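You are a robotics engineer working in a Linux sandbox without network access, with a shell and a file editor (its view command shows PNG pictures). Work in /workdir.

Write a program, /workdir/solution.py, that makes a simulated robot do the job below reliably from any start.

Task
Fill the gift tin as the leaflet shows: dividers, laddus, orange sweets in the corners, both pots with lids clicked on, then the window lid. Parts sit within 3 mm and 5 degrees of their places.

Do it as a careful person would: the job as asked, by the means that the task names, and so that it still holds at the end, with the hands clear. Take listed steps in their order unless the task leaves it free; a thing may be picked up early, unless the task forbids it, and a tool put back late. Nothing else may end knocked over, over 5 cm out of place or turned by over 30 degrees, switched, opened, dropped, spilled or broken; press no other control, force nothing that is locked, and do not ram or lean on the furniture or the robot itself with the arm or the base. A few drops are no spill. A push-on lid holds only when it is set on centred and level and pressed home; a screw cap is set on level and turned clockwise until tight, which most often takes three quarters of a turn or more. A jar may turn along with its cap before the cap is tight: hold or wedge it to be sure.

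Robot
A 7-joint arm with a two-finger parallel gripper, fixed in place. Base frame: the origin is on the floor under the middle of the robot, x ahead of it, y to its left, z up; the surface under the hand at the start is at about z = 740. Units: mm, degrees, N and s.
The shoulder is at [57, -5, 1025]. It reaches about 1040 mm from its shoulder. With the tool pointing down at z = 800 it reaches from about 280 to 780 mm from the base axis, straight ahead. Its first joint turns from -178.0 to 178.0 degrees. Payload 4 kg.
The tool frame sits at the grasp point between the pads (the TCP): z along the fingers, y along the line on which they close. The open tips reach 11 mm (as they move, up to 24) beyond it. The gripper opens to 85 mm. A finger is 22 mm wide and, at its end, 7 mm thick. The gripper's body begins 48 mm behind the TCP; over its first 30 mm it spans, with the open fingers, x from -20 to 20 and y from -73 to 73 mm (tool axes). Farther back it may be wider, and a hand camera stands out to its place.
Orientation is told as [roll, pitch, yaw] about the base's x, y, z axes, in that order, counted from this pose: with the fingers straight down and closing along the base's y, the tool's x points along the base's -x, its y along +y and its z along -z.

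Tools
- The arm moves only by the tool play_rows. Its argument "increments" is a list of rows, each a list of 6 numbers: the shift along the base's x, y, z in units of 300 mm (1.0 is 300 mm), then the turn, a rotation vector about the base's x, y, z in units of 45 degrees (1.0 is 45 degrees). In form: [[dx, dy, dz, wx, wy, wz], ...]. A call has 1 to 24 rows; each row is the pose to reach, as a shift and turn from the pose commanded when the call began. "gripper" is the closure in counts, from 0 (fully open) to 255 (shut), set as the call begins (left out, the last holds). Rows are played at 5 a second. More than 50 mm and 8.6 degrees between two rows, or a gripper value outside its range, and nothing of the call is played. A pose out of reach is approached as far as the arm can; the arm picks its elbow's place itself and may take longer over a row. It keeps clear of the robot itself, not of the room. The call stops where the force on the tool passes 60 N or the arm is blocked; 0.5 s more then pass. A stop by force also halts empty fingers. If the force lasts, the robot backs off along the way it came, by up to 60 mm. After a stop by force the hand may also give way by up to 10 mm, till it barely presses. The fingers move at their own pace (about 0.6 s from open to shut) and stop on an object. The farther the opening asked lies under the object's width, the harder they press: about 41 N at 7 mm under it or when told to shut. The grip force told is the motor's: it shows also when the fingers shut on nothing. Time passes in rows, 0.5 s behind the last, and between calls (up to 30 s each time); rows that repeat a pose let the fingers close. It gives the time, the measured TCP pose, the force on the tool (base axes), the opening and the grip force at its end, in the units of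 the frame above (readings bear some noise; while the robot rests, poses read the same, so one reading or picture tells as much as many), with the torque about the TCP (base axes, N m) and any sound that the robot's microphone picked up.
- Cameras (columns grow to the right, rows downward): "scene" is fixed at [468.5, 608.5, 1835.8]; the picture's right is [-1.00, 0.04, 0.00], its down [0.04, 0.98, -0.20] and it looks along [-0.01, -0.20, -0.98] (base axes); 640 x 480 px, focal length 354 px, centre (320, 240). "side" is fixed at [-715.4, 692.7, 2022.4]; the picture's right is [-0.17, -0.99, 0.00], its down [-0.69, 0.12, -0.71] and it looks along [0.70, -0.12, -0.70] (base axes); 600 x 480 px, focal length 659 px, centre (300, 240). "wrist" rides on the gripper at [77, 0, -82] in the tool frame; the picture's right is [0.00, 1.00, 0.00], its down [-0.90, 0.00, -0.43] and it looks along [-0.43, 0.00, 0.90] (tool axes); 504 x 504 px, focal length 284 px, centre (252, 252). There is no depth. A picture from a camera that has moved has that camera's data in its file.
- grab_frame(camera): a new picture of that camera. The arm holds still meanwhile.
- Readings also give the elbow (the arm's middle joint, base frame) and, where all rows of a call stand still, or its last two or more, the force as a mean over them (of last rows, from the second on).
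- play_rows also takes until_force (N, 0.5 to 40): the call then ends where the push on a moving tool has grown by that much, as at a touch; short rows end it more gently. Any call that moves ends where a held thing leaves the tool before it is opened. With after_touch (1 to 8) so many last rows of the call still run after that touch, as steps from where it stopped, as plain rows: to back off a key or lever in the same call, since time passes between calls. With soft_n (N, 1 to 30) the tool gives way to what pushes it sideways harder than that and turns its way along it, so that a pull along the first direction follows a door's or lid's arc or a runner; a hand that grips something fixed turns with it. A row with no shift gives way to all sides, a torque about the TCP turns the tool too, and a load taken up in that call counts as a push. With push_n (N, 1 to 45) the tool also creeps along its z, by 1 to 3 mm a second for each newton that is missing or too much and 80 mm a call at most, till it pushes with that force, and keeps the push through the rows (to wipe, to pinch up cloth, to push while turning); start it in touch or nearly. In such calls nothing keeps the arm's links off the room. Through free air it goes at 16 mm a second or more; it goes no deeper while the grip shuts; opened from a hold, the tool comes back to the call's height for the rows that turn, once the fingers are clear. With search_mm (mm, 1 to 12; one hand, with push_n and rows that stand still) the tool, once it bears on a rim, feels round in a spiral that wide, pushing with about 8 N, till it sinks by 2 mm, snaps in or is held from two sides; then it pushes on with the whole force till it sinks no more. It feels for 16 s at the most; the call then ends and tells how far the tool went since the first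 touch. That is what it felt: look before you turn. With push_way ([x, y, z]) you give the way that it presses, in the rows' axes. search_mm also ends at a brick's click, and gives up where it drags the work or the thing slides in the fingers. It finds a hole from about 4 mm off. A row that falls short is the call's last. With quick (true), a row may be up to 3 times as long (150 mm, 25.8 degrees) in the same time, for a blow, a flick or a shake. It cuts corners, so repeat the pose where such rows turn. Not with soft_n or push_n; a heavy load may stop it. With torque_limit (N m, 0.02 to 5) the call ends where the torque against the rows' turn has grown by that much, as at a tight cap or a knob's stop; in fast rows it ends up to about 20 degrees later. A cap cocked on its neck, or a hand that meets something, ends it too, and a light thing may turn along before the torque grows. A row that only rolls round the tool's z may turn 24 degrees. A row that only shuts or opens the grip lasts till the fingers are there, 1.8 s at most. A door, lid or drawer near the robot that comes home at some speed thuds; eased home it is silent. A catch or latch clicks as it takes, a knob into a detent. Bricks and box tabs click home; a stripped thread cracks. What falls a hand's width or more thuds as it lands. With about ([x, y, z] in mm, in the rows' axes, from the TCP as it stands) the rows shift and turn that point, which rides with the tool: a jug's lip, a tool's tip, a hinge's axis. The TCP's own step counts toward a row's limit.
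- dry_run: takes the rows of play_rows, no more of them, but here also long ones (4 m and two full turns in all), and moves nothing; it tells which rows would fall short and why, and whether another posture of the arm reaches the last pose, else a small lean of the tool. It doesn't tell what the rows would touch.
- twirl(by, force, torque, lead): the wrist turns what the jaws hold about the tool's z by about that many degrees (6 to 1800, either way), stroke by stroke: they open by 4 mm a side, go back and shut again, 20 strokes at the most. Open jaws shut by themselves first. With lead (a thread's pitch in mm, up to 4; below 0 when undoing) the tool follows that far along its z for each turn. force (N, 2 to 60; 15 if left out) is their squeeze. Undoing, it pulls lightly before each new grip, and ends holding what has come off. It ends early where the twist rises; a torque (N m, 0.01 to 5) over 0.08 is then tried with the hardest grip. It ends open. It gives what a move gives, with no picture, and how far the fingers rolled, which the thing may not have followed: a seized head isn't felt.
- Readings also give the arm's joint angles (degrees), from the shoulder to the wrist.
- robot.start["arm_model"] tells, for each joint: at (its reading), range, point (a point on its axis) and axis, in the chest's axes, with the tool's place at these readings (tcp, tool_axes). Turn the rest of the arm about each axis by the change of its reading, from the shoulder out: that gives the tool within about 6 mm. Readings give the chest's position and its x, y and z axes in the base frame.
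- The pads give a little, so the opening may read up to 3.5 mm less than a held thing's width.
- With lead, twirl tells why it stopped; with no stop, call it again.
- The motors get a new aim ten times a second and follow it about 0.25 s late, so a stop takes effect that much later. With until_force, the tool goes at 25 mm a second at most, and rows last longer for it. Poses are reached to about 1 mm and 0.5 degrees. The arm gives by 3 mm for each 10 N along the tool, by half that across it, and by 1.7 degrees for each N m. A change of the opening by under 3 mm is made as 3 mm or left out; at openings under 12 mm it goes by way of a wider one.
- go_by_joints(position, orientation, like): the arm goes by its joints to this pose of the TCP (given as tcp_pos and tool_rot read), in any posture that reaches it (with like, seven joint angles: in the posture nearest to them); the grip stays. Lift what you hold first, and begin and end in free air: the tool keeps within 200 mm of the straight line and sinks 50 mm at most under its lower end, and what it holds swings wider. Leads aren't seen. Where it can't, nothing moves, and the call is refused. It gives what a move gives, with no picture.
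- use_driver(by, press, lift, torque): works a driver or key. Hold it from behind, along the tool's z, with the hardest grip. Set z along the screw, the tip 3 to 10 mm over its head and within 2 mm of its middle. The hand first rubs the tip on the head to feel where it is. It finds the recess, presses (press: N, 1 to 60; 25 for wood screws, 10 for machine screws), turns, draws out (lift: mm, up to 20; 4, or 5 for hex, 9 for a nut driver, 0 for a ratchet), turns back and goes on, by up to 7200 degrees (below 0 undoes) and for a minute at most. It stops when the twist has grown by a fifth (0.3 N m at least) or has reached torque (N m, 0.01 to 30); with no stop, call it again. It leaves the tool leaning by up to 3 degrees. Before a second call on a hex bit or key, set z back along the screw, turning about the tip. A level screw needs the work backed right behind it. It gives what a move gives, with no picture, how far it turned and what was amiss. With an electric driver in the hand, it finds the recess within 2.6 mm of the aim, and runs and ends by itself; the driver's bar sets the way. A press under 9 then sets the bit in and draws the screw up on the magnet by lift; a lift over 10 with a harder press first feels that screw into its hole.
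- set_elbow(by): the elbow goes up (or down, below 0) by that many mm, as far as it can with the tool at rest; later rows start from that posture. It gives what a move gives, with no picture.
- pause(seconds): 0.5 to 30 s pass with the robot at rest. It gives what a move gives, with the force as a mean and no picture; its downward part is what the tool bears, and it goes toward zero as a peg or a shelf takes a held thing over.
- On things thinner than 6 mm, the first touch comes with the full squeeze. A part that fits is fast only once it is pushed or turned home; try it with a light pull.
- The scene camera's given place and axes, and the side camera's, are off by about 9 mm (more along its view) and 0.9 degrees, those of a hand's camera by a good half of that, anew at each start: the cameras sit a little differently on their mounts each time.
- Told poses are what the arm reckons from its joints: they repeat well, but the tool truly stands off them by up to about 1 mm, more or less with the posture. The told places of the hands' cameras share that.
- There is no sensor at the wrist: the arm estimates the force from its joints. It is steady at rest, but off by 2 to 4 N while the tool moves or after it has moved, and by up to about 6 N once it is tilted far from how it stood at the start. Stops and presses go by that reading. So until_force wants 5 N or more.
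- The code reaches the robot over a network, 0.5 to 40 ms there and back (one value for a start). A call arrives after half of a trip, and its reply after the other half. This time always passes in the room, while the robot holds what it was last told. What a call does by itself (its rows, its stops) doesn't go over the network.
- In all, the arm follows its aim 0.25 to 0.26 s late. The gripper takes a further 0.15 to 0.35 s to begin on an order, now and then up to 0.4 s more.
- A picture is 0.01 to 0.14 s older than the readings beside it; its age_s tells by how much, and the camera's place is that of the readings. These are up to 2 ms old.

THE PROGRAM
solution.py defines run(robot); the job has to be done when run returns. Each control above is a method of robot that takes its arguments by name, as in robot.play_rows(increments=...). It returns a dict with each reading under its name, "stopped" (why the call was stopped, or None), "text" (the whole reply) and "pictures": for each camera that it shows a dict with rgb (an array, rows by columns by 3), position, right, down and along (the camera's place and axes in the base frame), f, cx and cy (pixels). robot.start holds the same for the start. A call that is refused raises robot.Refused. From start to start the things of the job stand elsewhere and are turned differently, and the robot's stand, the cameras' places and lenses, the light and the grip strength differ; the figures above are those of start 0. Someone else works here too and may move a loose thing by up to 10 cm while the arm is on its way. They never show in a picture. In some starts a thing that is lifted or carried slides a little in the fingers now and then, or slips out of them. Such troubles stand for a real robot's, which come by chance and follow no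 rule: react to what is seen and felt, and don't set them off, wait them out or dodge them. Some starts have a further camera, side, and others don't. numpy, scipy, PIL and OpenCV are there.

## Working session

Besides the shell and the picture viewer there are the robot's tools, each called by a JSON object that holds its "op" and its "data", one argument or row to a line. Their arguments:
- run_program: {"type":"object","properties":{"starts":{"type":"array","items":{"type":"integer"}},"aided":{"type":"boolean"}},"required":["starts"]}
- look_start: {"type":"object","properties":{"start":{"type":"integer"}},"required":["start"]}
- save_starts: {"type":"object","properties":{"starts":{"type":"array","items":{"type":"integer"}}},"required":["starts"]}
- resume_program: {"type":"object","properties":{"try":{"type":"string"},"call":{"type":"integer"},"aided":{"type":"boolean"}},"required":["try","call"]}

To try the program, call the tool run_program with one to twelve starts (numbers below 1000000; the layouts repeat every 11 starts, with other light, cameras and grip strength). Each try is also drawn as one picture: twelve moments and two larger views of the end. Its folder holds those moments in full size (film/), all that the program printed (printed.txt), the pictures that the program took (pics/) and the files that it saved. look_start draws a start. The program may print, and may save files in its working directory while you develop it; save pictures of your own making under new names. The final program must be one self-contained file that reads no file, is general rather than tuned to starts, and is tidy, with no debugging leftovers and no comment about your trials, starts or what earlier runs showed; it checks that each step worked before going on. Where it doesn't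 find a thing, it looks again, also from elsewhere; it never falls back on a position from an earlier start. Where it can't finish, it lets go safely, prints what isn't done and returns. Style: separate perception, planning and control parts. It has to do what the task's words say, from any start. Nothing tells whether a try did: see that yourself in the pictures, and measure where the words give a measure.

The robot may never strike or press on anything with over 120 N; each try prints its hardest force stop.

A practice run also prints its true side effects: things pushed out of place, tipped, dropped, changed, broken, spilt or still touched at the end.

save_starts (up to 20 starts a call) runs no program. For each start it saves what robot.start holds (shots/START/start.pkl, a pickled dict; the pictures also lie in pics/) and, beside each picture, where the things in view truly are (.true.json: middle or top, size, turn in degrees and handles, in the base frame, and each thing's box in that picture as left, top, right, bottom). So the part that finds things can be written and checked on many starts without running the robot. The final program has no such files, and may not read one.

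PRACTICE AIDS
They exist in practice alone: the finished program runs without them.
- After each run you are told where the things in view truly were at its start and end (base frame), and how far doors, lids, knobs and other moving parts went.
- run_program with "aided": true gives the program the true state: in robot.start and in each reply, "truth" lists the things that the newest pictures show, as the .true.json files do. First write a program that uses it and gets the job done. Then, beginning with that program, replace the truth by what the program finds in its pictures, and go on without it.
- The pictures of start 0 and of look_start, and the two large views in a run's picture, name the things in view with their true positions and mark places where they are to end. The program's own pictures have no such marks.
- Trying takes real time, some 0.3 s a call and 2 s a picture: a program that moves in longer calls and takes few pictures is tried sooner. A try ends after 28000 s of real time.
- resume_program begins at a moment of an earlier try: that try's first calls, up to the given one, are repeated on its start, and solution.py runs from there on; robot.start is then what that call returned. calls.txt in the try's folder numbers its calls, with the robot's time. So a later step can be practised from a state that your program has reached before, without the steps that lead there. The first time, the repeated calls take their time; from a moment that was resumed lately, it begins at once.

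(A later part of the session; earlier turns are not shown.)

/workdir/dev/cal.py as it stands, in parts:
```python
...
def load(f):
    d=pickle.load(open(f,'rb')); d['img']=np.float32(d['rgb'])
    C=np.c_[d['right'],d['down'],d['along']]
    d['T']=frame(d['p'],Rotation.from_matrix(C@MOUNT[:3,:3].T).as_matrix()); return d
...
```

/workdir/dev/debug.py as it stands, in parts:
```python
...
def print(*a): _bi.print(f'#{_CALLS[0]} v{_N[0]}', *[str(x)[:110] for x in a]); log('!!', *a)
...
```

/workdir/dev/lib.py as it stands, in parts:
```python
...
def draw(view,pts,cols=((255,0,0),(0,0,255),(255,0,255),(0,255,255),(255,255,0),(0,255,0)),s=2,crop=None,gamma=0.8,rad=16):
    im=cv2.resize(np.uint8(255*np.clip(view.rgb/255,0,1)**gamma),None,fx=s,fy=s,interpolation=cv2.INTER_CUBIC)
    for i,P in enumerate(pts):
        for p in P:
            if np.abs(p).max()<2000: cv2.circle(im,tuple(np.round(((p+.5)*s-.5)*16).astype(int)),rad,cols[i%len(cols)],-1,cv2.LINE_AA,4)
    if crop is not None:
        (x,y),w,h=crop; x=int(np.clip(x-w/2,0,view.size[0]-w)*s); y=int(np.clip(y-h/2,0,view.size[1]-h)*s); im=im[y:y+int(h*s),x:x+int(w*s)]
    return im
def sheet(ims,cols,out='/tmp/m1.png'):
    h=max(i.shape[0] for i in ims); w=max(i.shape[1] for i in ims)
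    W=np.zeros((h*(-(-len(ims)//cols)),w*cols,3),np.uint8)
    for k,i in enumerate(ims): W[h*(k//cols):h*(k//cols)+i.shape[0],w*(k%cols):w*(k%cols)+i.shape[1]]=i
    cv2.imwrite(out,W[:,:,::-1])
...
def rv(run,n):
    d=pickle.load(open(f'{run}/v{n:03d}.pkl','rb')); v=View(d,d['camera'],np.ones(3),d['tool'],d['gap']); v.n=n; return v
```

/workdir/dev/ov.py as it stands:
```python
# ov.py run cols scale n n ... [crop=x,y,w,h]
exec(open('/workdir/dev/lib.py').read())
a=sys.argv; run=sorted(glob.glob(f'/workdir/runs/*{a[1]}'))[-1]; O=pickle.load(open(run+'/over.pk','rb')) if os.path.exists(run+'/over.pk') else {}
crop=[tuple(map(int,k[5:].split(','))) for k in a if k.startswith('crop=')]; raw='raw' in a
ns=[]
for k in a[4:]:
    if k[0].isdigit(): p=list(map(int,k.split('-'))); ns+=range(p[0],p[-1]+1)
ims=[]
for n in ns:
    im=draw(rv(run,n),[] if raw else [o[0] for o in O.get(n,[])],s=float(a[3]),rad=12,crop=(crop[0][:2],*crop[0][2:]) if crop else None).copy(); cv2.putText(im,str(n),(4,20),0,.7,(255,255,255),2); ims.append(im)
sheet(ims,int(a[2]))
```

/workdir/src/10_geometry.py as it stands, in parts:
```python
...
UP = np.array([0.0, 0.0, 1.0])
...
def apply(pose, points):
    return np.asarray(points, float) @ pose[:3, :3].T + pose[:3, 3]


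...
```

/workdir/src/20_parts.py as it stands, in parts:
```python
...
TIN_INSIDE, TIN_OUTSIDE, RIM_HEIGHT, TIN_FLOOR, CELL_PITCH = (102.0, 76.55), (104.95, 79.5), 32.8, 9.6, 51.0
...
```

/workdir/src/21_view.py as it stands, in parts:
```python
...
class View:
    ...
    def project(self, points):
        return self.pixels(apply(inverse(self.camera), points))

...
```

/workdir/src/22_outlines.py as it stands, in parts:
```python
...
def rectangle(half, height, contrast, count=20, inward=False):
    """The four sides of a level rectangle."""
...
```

```bash
cd /workdir && cat runs/009_start4/log.txt; sed -n '/===== long divider 0/,$p' runs/009_start3/log.txt | grep -v '\.fit' | head -90 | cut -c1-230; python - <<'P'
import pickle
for s in range(11):
    o=pickle.load(open(f'shots/{s}/start.pkl','rb')); print(s,o['tcp_pos'],o['tool_rot'],o['joint angles'])
P
```

```text
   #1 n=13 z=997.1 e[-32.6 136.0 -42.9 0.0 0.0 76.5] F[-1 2 0] gap 85.1/85 g0 q[95 25 -13 84 6 71 72] stopped in row 1: the arm was blocked (arm near the robot's body) stops so far: 1
!! Giving up: stopped in row 1: the arm was blocked (arm near the robot's body); the commanded pose is now the measured one. Not done: long divider, short divider, pot, pot lid, laddu, orange sweet, window lid
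   #2 n=13 z=996.9 e[-32.6 136.1 -43.1 0.0 0.0 76.5] F[0 0 -2] gap 85.1/85 g0 q[95 25 -13 84 6 71 72] stopped in row 1: the arm was blocked (arm near the robot's body) stops so far: 2
!! The hand can't be parked: stopped in row 1: the arm was blocked (arm near the robot's body); the commanded pose is now the measured one.
===== long divider 0 t=64
  plan 1.2 at [647.9 -289.5 752.4] lean 0 twist 26 spin 0 side 0 stretch 678
   #29 n=9 z=846.7 e[0.2 -0.8 1.1 0.1 -0.4 0.2] F[2 -1 -1] gap 85.2/85 g0 q[-37 66 -40 42 37 81 12] 
   picture 10 wrist call#31 by f transfer approach
   fit long divider v10 x[-0.1 0.4 0.0 0.0 0.0 0.0] 86/88 c0.60 at [647.7 -289.2 752.4] 0.5
  plan 1.2 at [647.7 -289.2 752.4] lean 0 twist 26 spin 0 side -0 stretch 678
   #32 n=1 z=830.5 e[0.4 0.3 -0.1 0.1 0.2 -0.2] F[0 1 -1] gap 16.1/16 g0 q[-37 67 -41 42 38 80 11] 
   #33 n=15 until=7 z=785.2 e[-0.3 -0.3 -0.4 0.1 0.3 -0.2] F[2 0 1] gap 16.1/16 g0 q[-37 70 -40 45 39 75 10] 
   #34 n=3 z=785.6 e[-0.3 -0.2 0.1 0.1 -0.4 -0.2] F[2 0 1] gap 2.8/0 g28 q[-38 70 -40 46 39 74 10] 
   #35 n=4 z=836.4 e[-0.1 -0.2 0.4 0.0 0.1 -0.1] F[0 0 0] gap 2.8/0 g29 q[-37 67 -40 42 37 80 11] 
   #36 n=19 z=813.1 e[0.1 0.5 -0.1 -0.1 -0.2 0.2] F[1 0 0] gap 2.8/0 g29 q[-36 61 -58 79 52 68 62] 
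   picture 11 wrist call#38 by f transfer set_in
   fit tin v11 x[0.4 0.2 0.0 0.0 0.0 0.0] 136/152 c0.00 at [636.1 -100.8 740.4] 89.8
   fit long divider v11 x[0.2 0.0 0.0 0.0 0.0 -0.2] 48/48 c0.00 at [611.1 -100.7 780.4] 89.8
   #39 n=1 z=811.2 e[0.2 0.2 0.0 -0.1 -0.2 0.1] F[2 1 1] gap 2.8/0 g29 q[-36 61 -57 79 52 68 62] 
   #40 n=22 until=6.0 z=790.7 e[0.4 0.2 11.5 -0.2 -0.2 0.1] F[0 0 2] gap 2.8/0 g29 q[-35 62 -56 80 54 66 62] stopped in row 19: touch
   #41 n=3 push_=12 searc=3 z=782.5 e[-2.3 -1.2 -8.2 3.2 -0.3 0.1] F[1 -1 1] gap 2.8/0 g29 q[-38 64 -56 80 52 64 64] stopped in row 3: it sank and bears again, or is held from two sides the tool went since the first touch: [-2.8, 
  seat True [-2.2 -1.2 -0.7 3.1 -0.4 0.2]
   #42 n=3 z=782.5 e[0.0 -0.9 0.0 0.0 -0.2 0.1] F[1 -1 1] gap 12.1/12 g0 q[-38 64 -56 80 52 64 64] 
   #43 n=4 z=827.2 e[0.5 -1.1 0.0 0.0 -0.2 0.1] F[2 -1 -1] gap 12.1/12 g0 q[-38 60 -58 78 49 68 66] 
   #44 n=1 z=843.1 e[0.2 -0.8 0.6 -0.1 -0.4 0.2] F[0 0 -1] gap 85.2/85 g0 q[-38 59 -59 78 48 69 67] 
   picture 12 wrist call#46 by f transfer check
   fit tin v12 x[-0.6 1.2 0.0 0.0 0.0 0.0] 148/212 c0.00 at [634.9 -101.4 740.4] 89.8
   fit long divider v12 x[0.1 0.3 0.1 0.0 0.0 0.2] 88/88 c0.00 at [609.1 -101.2 750.1] 89.9
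===== long divider 1 t=98
  plan 1.2 at [647.6 -262.6 752.4] lean 0 twist 24 spin 0 side 0 stretch 666
   #47 n=15 z=845.3 e[-0.1 -0.6 -0.3 0.2 -0.2 0.1] F[0 0 0] gap 85.2/85 g0 q[-36 64 -39 46 35 78 9] 
   picture 13 wrist call#49 by f transfer approach
   fit long divider v13 x[-0.2 0.3 0.0 0.0 0.0 -0.1] 86/88 c0.57 at [647.4 -262.2 752.4] 0.5
  plan 1.2 at [647.4 -262.2 752.4] lean 0 twist 24 spin 0 side 0 stretch 666
   #50 n=1 z=829.9 e[-0.1 -0.3 -0.7 0.2 -0.1 -0.1] F[1 0 1] gap 16.1/16 g0 q[-36 65 -38 47 35 77 8] 
   #51 n=15 until=7 z=785.3 e[-0.5 0.1 -0.3 -0.2 0.1 -0.1] F[1 0 2] gap 16.1/16 g0 q[-36 68 -38 50 38 72 6] 
   #52 n=3 z=785.2 e[0.7 0.2 -0.3 -0.1 0.1 -0.1] F[2 -1 1] gap 2.8/0 g28 q[-36 68 -38 49 38 72 6] 
   #53 n=4 z=835.5 e[0.2 0.2 0.2 -0.1 0.0 -0.1] F[0 0 -2] gap 2.8/0 g29 q[-36 64 -39 47 36 78 8] 
   #54 n=19 z=812.7 e[0.4 -0.5 -0.1 -0.1 -0.1 0.0] F[2 1 2] gap 2.8/0 g29 q[-30 64 -54 67 50 72 68] 
   picture 14 wrist call#56 by f transfer set_in
   fit tin v14 x[0.2 -0.1 0.0 0.0 0.0 0.0] 82/127 c0.00 at [635.0 -101.3 740.4] 89.8
   fit long divider v14 x[-0.1 0.1 0.0 0.0 0.0 -0.1] 48/48 c0.81 at [660.7 -102.3 780.1] 89.6
   #57 n=1 z=810.7 e[-0.1 0.1 -0.1 -0.1 -0.1 -0.1] F[2 1 1] gap 2.8/0 g28 q[-30 64 -54 67 50 71 68] 
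   #58 n=22 until=6.0 z=782.9 e[0.4 0.3 4.1 -0.2 -0.1 -0.1] F[2 1 1] gap 2.8/0 g28 q[-30 66 -54 68 52 69 66] stopped in row 22: touch
  seat True [0.4 0.3 0.1 -0.2 -0.1 -0.1]
   #59 n=3 z=782.7 e[0.3 0.2 -0.2 -0.1 -0.1 0.4] F[2 1 1] gap 12.1/12 g0 q[-30 66 -54 68 52 69 67] 
   #60 n=4 z=827.1 e[0.2 -0.4 0.4 -0.1 -0.1 0.3] F[0 1 -2] gap 12.1/12 g0 q[-30 63 -55 66 50 73 69] 
   #61 n=1 z=842.8 e[0.0 -0.2 0.0 0.1 0.4 0.0] F[0 0 -2] gap 85.2/85 g0 q[-30 62 -55 64 48 76 70] 
   picture 15 wrist call#63 by f transfer check
   fit tin v15 x[0.1 -0.3 0.0 0.0 0.0 0.0] 142/213 c0.00 at [635.3 -101.2 740.4] 89.8
   fit long divider v15 x[0.0 -0.3 0.1 0.0 0.0 0.2] 88/88 c0.94 at [661.1 -101.3 750.1] 90.0
===== short divider 0 t=127
  plan 0.4 at [648.7 -370.5 752.4] lean 0 twist 33 spin 180 side 0 stretch 699
   #64 n=15 z=844.9 e[-0.6 -0.1 -0.7 0.2 -0.1 0.0] F[0 1 0] gap 85.2/85 g0 q[-41 70 -40 31 37 86 22] 
   picture 16 wrist call#66 by f transfer approach
   fit short divider v16 x[0.0 0.2 0.0 0.0 0.0 -0.1] 80/88 c1.00 at [648.7 -370.4 752.4] 0.5
  plan 0.4 at [648.7 -370.4 752.4] lean 0 twist 33 spin 180 side 0 stretch 699
   #67 n=1 z=830.7 e[-0.3 0.0 0.1 0.1 0.0 0.1] F[1 0 -1] gap 16.1/16 g0 q[-41 70 -40 32 37 84 22] 
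   #68 n=16 until=7 z=785.3 e[-0.1 -0.3 -0.3 0.1 0.1 0.1] F[0 -1 2] gap 16.1/16 g0 q[-41 73 -39 35 37 79 21] 
   #69 n=3 z=785.2 e[-0.1 -0.1 -0.3 0.1 0.1 0.1] F[0 -2 1] gap 2.8/0 g29 q[-41 73 -39 35 37 79 21] 
   #70 n=4 z=835.6 e[0.3 -0.5 0.3 0.0 0.0 0.1] F[0 -2 -3] gap 2.8/0 g29 q[-41 71 -41 31 38 85 22] 
   #71 n=12 z=812.9 e[-0.1 0.6 0.1 0.0 -0.1 0.2] F[-1 0 1] gap 2.8/0 g29 q[-30 57 -41 73 38 64 -14] 
   picture 17 wrist call#73 by f transfer set_in
   fit tin v17 x[-1.0 -0.6 0.0 0.0 0.0 0.0] 92/106 c0.00 at [635.9 -102.2 740.4] 89.8
   fit short divider v17 x[-0.2 0.0 -0.3 0.0 0.0 0.2] 52/52 c0.85 at [635.3 -101.0 780.2] 0.1
   #74 n=1 z=810.9 e[0.2 0.2 -0.2 0.1 -0.2 -0.1] F[-2 0 2] gap 2.8/0 g29 q[-29 57 -41 72 38 64 -15] 
   #75 n=22 until=6.0 z=804.4 e[0.2 0.4 25.3 0.0 -0.4 -0.1] F[0 0 1] gap 2.8/0 g29 q[-29 58 -40 73 38 62 -15] stopped in row 9: touch
   #76 n=3 push_=12 searc=3 z=795.9 e[1.8 1.1 -8.5 -0.2 -3.2 -0.6] F[0 1 0] gap 2.8/0 g29 q[-30 56 -39 77 39 57 -17] stopped in row 3: it sank and bears again, or is held from two sides the tool went since the first touch: [0.8, 1
   #77 n=3 push_=12 searc=3 z=796.1 e[3.2 -0.3 0.2 0.2 0.1 2.6] F[0 3 -1] gap 2.8/0 g29 q[-30 57 -39 76 38 57 -13] stopped in row 3: it sank and bears again, or is held from two sides the tool went since the first touch: [3.0, -1.
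   #78 n=3 push_=12 searc=3 z=795.4 e[-0.5 0.1 -0.6 0.4 1.3 -2.1] F[-4 1 8] gap 2.8/0 g29 q[-28 57 -36 74 35 58 -13]  the tool went since the first touch: [-0.7, 0.4, -0.6]
   #79 n=3 push_=12 searc=3 z=794.9 e[-2.0 0.9 -0.9 0.0 0.9 0.1] F[-4 -2 7] gap 2.8/0 g29 q[-27 56 -34 75 33 57 -12]  the tool went since the first touch: [-1.6, 0.9, -0.6]
  seat False [2.9 1.3 11.8 0.2 -2.0 0.4]
   #80 n=2 z=795.2 e[0.3 1.8 -5.9 -0.1 0.5 -0.3] F[-1 -3 -1] gap 3.1/0 g28 q[-27 56 -34 74 33 58 -12] 
   #81 n=2 z=799.4 e[0.3 1.9 -0.5 0.1 0.6 -0.4] F[0 -3 -2] gap 2.8/0 g29 q[-27 56 -34 74 33 58 -12] 
   #82 n=4 z=837.4 e[0.2 1.1 -0.2 0.6 -0.1 -0.3] F[0 1 -2] gap 2.8/0 g29 q[-28 53 -36 73 30 62 -11] 
   #83 n=5 z=813.1 e[0.5 -0.2 0.0 0.1 -0.1 0.0] F[0 -1 2] gap 2.8/0 g29 q[-27 55 -34 72 31 62 -11] 
   picture 18 wrist call#85 by f transfer set_in
   fit tin v18 x[1.4 0.0 0.0 0.0 0.0 0.0] 92/124 c0.00 at [635.9 -100.7 740.4] 89.8
   fit short divider v18 x[0.7 0.0 0.6 0.0 0.0 0.1] 44/52 c0.71 at [637.3 -102.4 781.0] -0.2
   #86 n=1 z=810.4 e[0.0 0.4 -0.1 0.1 -0.1 0.0] F[2 -1 2] gap 2.8/0 g29 q[-27 55 -34 73 31 61 -11] 
   #87 n=22 until=6.0 z=804.7 e[0.4 0.2 26.2 0.1 -0.1 0.0] F[0 0 2] gap 2.8/0 g29 q[-26 56 -34 73 31 61 -11] stopped in row 8: touch
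   #88 n=3 push_=12 searc=3 z=799.2 e[5.0 6.1 -5.5 -0.1 -1.0 0.0] F[-2 -1 0] gap 2.8/0 g29 q[-25 56 -32 74 31 59 -12] stopped in row 3: it sank and bears again, or is held from two sides the tool went since the first touch: [3.9, 
   #89 n=3 push_=12 searc=3 z=798.7 e[-1.3 0.8 -0.5 -0.5 -1.4 1.5] F[2 -2 8] gap 2.8/0 g28 q[-24 55 -30 75 30 57 -10]  the tool went since the first touch: [-1.5, 0.6, -0.6]
   #90 n=3 push_=12 searc=3 z=798.1 e[-3.5 -1.2 -1.0 0.0 -0.1 3.8] F[5 2 8] gap 3.1/0 g29 q[-25 54 -30 76 28 56 -5]  the tool went since the first touch: [-2.8, -1.8, -0.4]
   #91 n=3 push_=12 searc=3 z=798.8 e[8.3 -3.3 0.0 0.1 0.4 4.1] F[0 4 5] gap 2.8/0 g29 q[-24 55 -30 73 28 58 0]  the tool went since the first touch: [8.6, -2.5, 0.9]
  seat False [9.5 2.8 16.3 0.1 -1.4 9.4]
   #92 n=2 z=799.8 e[-1.9 -3.7 -4.6 -0.3 0.5 -0.3] F[1 1 -3] gap 2.8/0 g28 q[-24 55 -30 72 28 58 0] 
   #93 n=2 z=804.5 e[0.6 0.7 0.7 -0.3 0.5 -0.3] F[0 -1 -3] gap 2.8/0 g29 q[-24 55 -30 72 28 59 0] 
   #94 n=3 z=836.9 e[-0.1 0.1 0.0 -0.2 0.3 -0.3] F[-1 0 -2] gap 2.8/0 g29 q[-24 53 -30 70 27 63 1] 
   #95 n=6 z=812.4 e[0.2 0.5 -0.1 0.2 0.3 0.0] F[1 0 1] gap 2.8/0 g29 q[-24 54 -27 72 25 60 -7] 
   picture 19 wrist call#97 by f transfer set_in
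   fit tin v19 x[-1.3 -0.3 0.0 0.0 0.0 0.0] 77/106 c0.00 at [636.2 -102.0 740.4] 89.8
   fit short divider v19 x[-0.3 0.0 0.6 0.0 0.0 0.0] 40/52 c0.82 at [635.7 -100.3 780.7] -0.2
   #98 n=1 z=810.1 e[-0.6 0.1 0.2 0.2 0.3 0.0] F[2 -1 1] gap 2.8/0 g29 q[-24 54 -27 72 25 60 -7] 
0 [450.0, 94.9, 1091.9] [0.0, 0.0, 0.0] [-31.8, 25.4, -70.3, 82.7, 23.8, 88.4, 142.8]
1 [527.9, 128.3, 1004.4] [0.0, 0.0, 0.0] [-12.7, 33.8, -48.6, 79.4, 25.3, 78.0, 143.9]
2 [450.0, 94.6, 1091.7] [0.0, 0.0, 0.0] [-31.8, 25.4, -70.3, 82.7, 23.8, 88.4, 142.7]
3 [460.8, 7.2, 1029.6] [0.0, -0.1, -0.4] [-47.0, 48.2, -98.0, 92.1, 47.9, 94.4, 129.8]
4 [-49.8, 457.1, 997.0] [0.0, 0.0, 0.0] [95.1, 25.0, -12.5, 84.3, 5.5, 71.3, 71.8]
5 [177.1, 424.4, 1041.5] [0.0, 0.0, 0.0] [74.8, 18.6, 0.6, 84.7, -0.2, 76.7, 105.8]
6 [442.0, 124.5, 1079.5] [-0.1, 0.1, 0.0] [-25.9, 24.2, -66.1, 84.5, 22.1, 85.6, 140.0]
7 [498.7, -216.2, 1038.9] [0.0, 0.0, -0.1] [-2.6, 28.0, 39.4, 76.2, -17.5, 81.9, -138.9]
8 [428.1, -319.4, 1002.6] [0.0, 0.0, 0.0] [-34.8, 26.2, 9.9, 80.6, -4.5, 73.6, -135.0]
9 [344.2, 377.4, 1018.6] [0.0, 0.0, 0.0] [48.6, 23.9, -6.5, 81.3, 2.7, 74.9, 124.7]
10 [487.9, -54.1, 1084.0] [0.0, 0.0, 0.0] [16.6, 17.6, 33.8, 80.9, -9.7, 84.4, -163.1]
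```

```bash
cd /workdir && python dev/ov.py 009_start3 2 1.8 11 17 18 20 raw
```

```text
(no output)
```

View /tmp/m1.png

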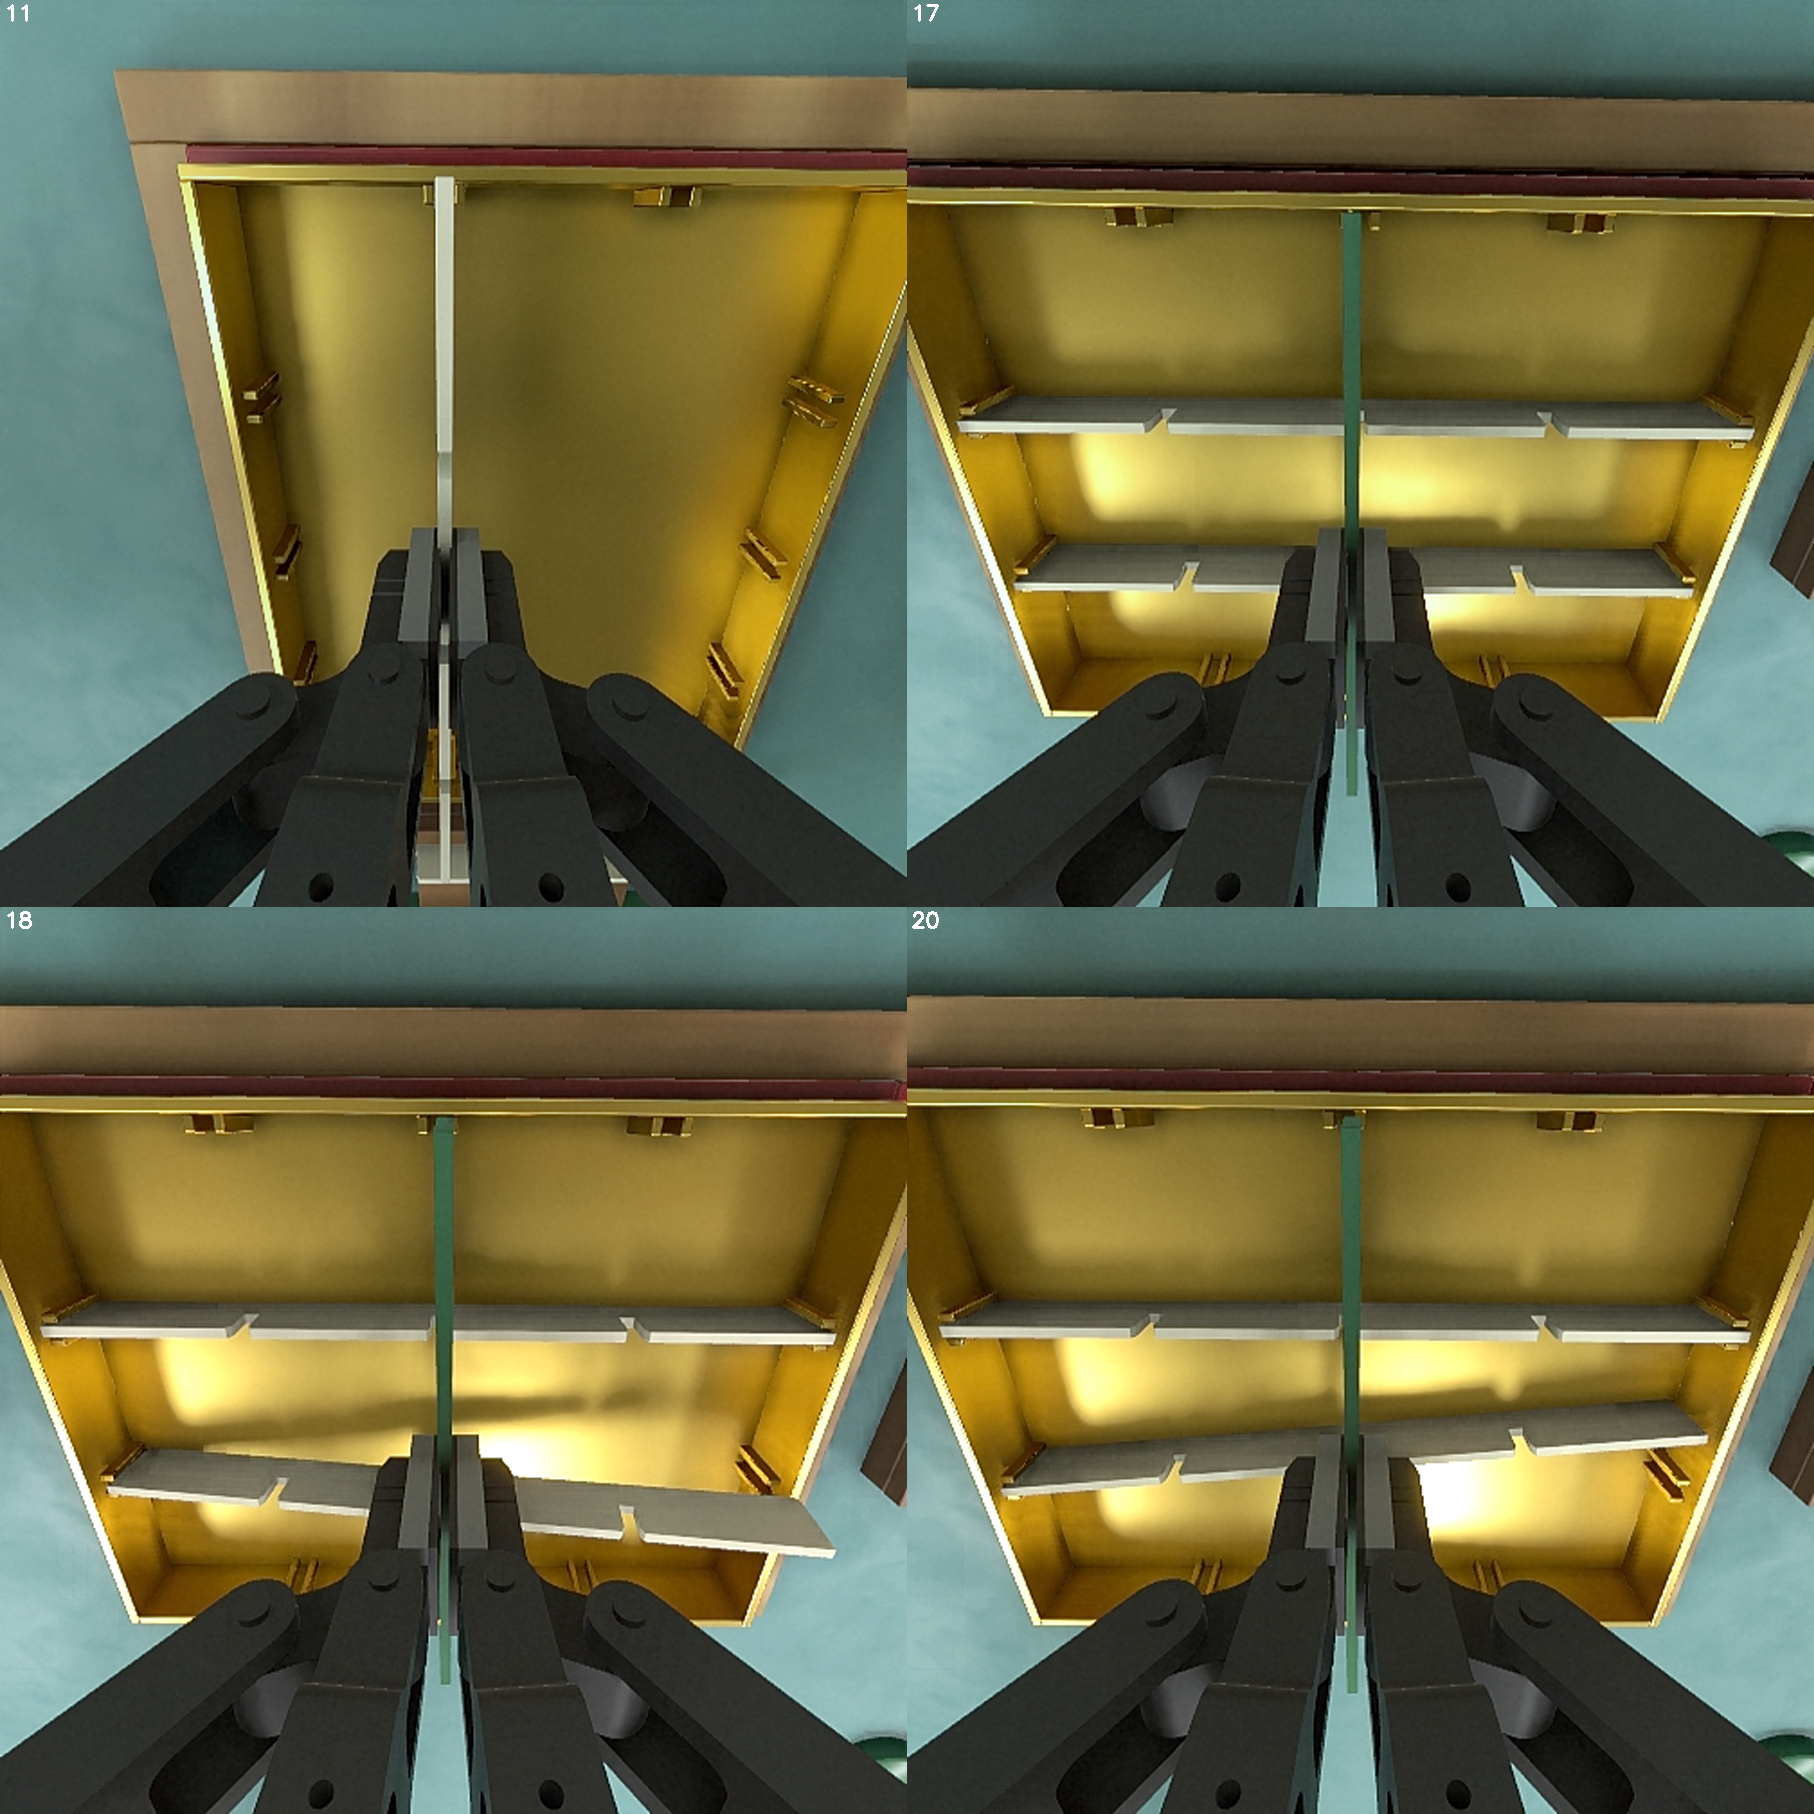

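```bash
cd /workdir && cat > /tmp/a.py <<'P'
exec(open('/workdir/dev/lib.py').read())
run='runs/009_start3'; O=pickle.load(open(run+'/over.pk','rb'))
ims=[]
for n in (17,18,11):
    v=rv(run,n); tin=[o for o in O[n] if o[3]=='tin'][0][2]
    pts=[v.project(apply(tin,rectangle(h,RIM_HEIGHT,UP,90)[:,:3])) for h in (TIN_INSIDE,TIN_OUTSIDE)]
    for c in ([(25,250),(60,350),(250,112),(440,350),(480,250)] if n>11 else [(115,130),(140,310),(250,100),(430,370),(480,230)]):
        ims.append(draw(v,pts,s=7,crop=(c,52,52),rad=20).copy())
sheet(ims,5)
P
python /tmp/a.py
```

```text
(no output)
```

View /tmp/m1.png

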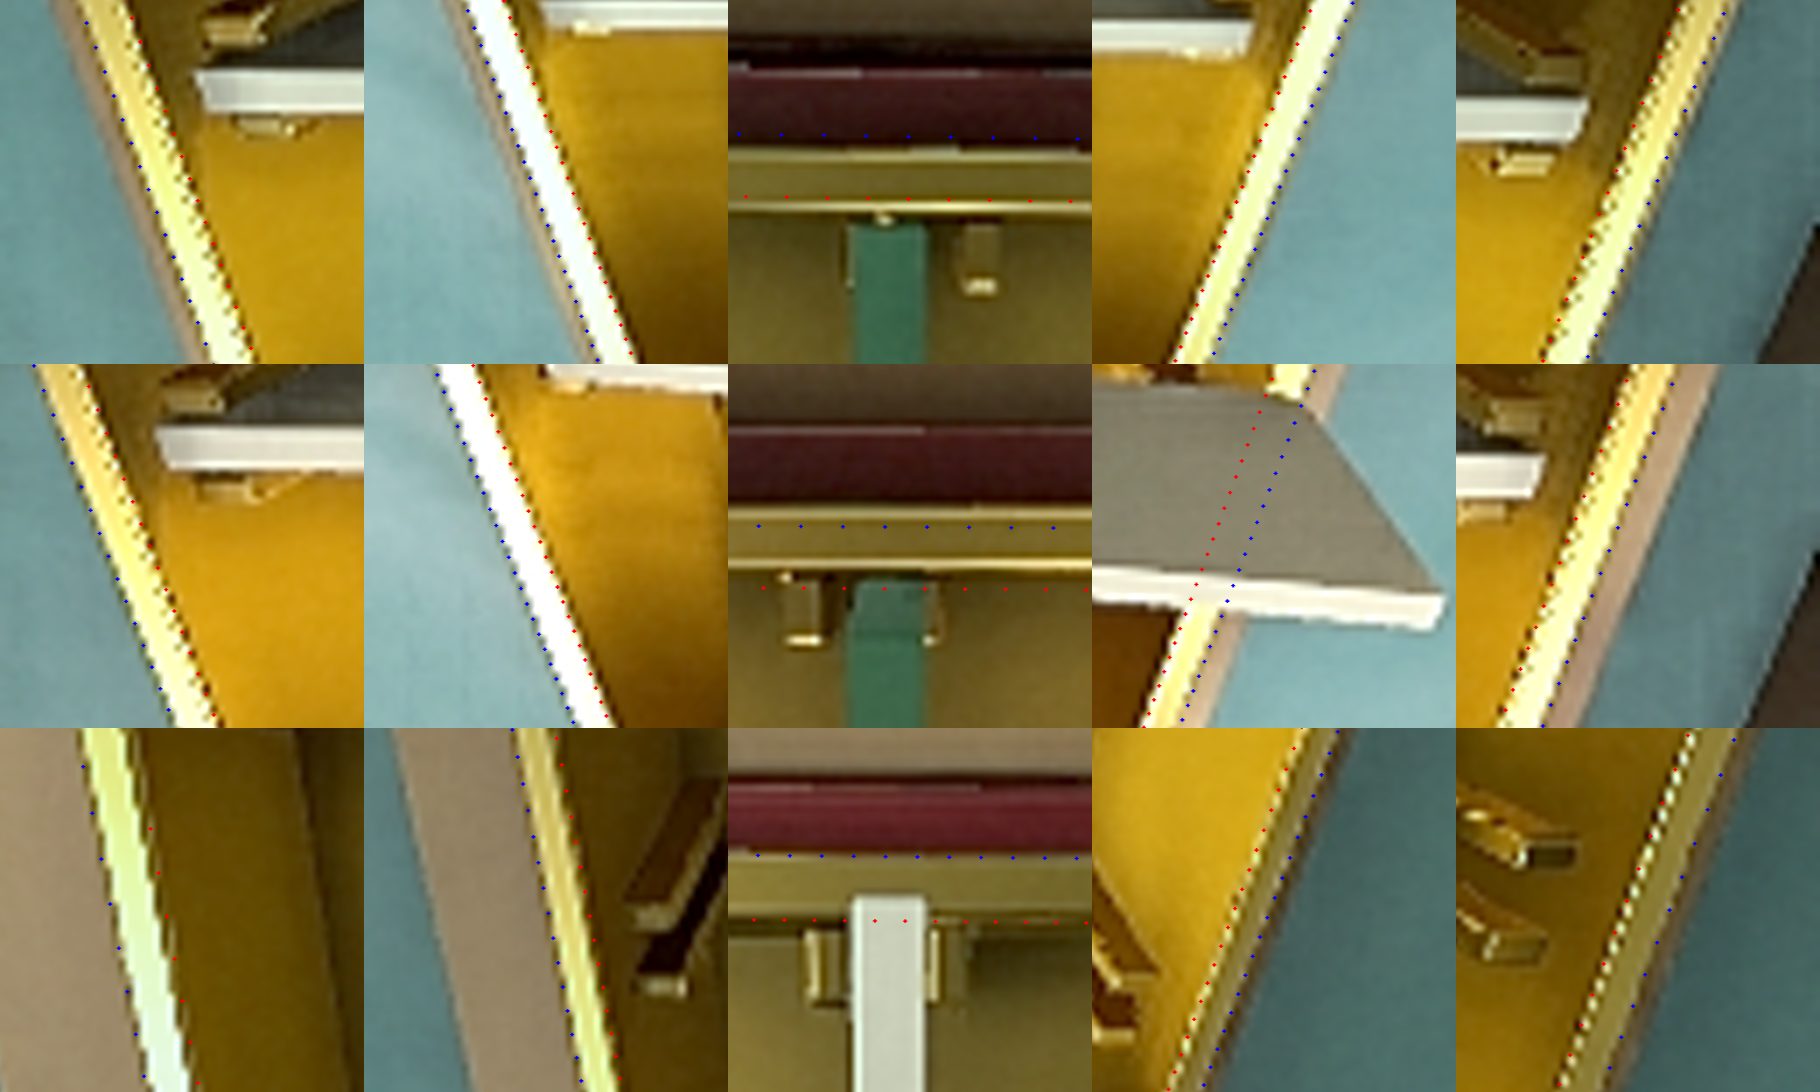

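```bash
cd /workdir && python - <<'P'
import cv2,numpy as np,glob,pickle
ims=[cv2.imread(glob.glob(f'shots/{s}/pics/*scene.png')[0]) for s in (4,5,9,8)]
cv2.imwrite('/tmp/m1.png',np.vstack([np.hstack(ims[:2]),np.hstack(ims[2:])]))
for s in range(11):
    o=pickle.load(open(f'shots/{s}/start.pkl','rb')); print(s,np.round(o['pictures']['scene']['position']),o['chest position'],np.round(o['chest axes'][0],2), o['elbow'])
print(o.keys()); print(o['arm_model']['range'])
P
head -30 runs/004_start4/calls.txt | cut -c1-200; head -20 dev/ex2.py
```

```text
0 [ 468.  608. 1836.] [0.1, -0.0, 1024.6] [1. 0. 0.] [204.0, -100.1, 1407.9]
1 [ 781. -333. 1838.] [0.1, -0.1, 1025.1] [ 1. -0.  0.] [282.9, -57.8, 1377.1]
2 [ 353. -394. 1828.] [-0.0, -0.1, 1024.7] [ 1. -0.  0.] [203.0, -100.1, 1408.0]
3 [ 678.  -52. 1877.] [-0.0, 0.1, 1024.8] [ 1. -0.  0.] [262.0, -235.1, 1310.2]
4 [ 322.  302. 1824.] [-0.1, 0.2, 1024.9] [1. 0. 0.] [50.1, 176.0, 1407.2]
5 [ 618.  -12. 1862.] [-0.1, -0.1, 1024.7] [1. 0. 0.] [100.2, 128.0, 1423.9]
6 [ 890. -147. 1857.] [-0.1, 0.1, 1024.8] [ 1. -0.  0.] [206.0, -80.9, 1410.9]
7 [ 684.  -97. 1906.] [-0.2, -0.1, 1024.8] [ 1. -0.  0.] [260.0, -15.9, 1395.2]
8 [ 360.  -19. 1835.] [-0.1, 0.1, 1024.9] [ 1. -0.  0.] [211.0, -111.0, 1401.9]
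9 [ 270.  264. 1831.] [0.1, 0.1, 1024.7] [1. 0. 0.] [176.0, 124.1, 1409.9]
10 [ 859. -452. 1855.] [0.0, -0.1, 1024.9] [ 1. -0.  0.] [187.0, 31.0, 1424.9]
dict_keys(['stopped', 'text', 'time', 'tcp_pos', 'tool_rot', 'contact_force', 'torque', 'finger_gap', 'gripper_force', 'joint angles', 'elbow', 'chest position', 'chest axes', 'pictures', 'arm_model'])
[[-175.0, 175.0], [-126.0, 126.0], [-175.0, 175.0], [2.0, 145.0], [-175.0, 175.0], [-117.0, 117.0], [-175.0, 175.0]]
1 3.9 s play_rows
2 4.9 s pause
3 5.0 s grab_frame
4 6.4 s play_rows
5 7.2 s play_rows
6 7.9 s play_rows
7 8.6 s play_rows
8 9.3 s play_rows
9 10.0 s play_rows
10 10.8 s play_rows
11 11.5 s play_rows
12 12.2 s play_rows
13 12.9 s play_rows
14 13.7 s play_rows
15 14.7 s pause
16 14.7 s grab_frame
17 16.0 s play_rows
18 17.0 s pause
19 17.0 s grab_frame
20 19.0 s play_rows
21 20.0 s pause
22 20.0 s grab_frame
23 21.2 s play_rows
24 22.3 s pause
25 22.3 s grab_frame
26 24.4 s play_rows
27 25.4 s pause
28 25.4 s grab_frame
29 26.9 s play_rows
30 27.9 s pause
SH=np.array([60,0,1025.])
def reach(p,R): return np.linalg.norm(p-R[:,2]*309.4-SH)
def blobs(pic):
    im=cv2.GaussianBlur(np.float32(pic['rgb']),(0,0),0.7)
    h=cv2.cvtColor(im/255,cv2.COLOR_RGB2HSV)
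    m=(h[...,0]>145)&(h[...,0]<200)&(h[...,1]>0.2)&(h[...,2]>0.2)
    im=im*np.float32(np.array([80,118,114])/np.median(im[m],0))
    H,S,V=cv2.split(cv2.cvtColor(im/255,cv2.COLOR_RGB2HSV))
    def comps(m,z,close=1):
        m=cv2.morphologyEx(m.astype(np.uint8),cv2.MORPH_CLOSE,np.ones((close,close),np.uint8))
        out=[]
        for c in cv2.findContours(m,cv2.RETR_EXTERNAL,cv2.CHAIN_APPROX_NONE)[0]:
            if len(c)<12: continue
            P=np.float32([hit(pic,u,z)[:2] for u in c[:,0]])
            (x,y),(w,h),a=cv2.minAreaRect(P)
            if w<h: w,h,a=h,w,a+90
            out.append((np.array([x,y,z]),w,h,a))
        return out
    best=lambda L,w,h:min(L,key=lambda c:abs(c[1]-w)+abs(c[2]-h))
    tin=best(comps((H>33)&(H<56)&(S>.58),765,3),208,157)
```

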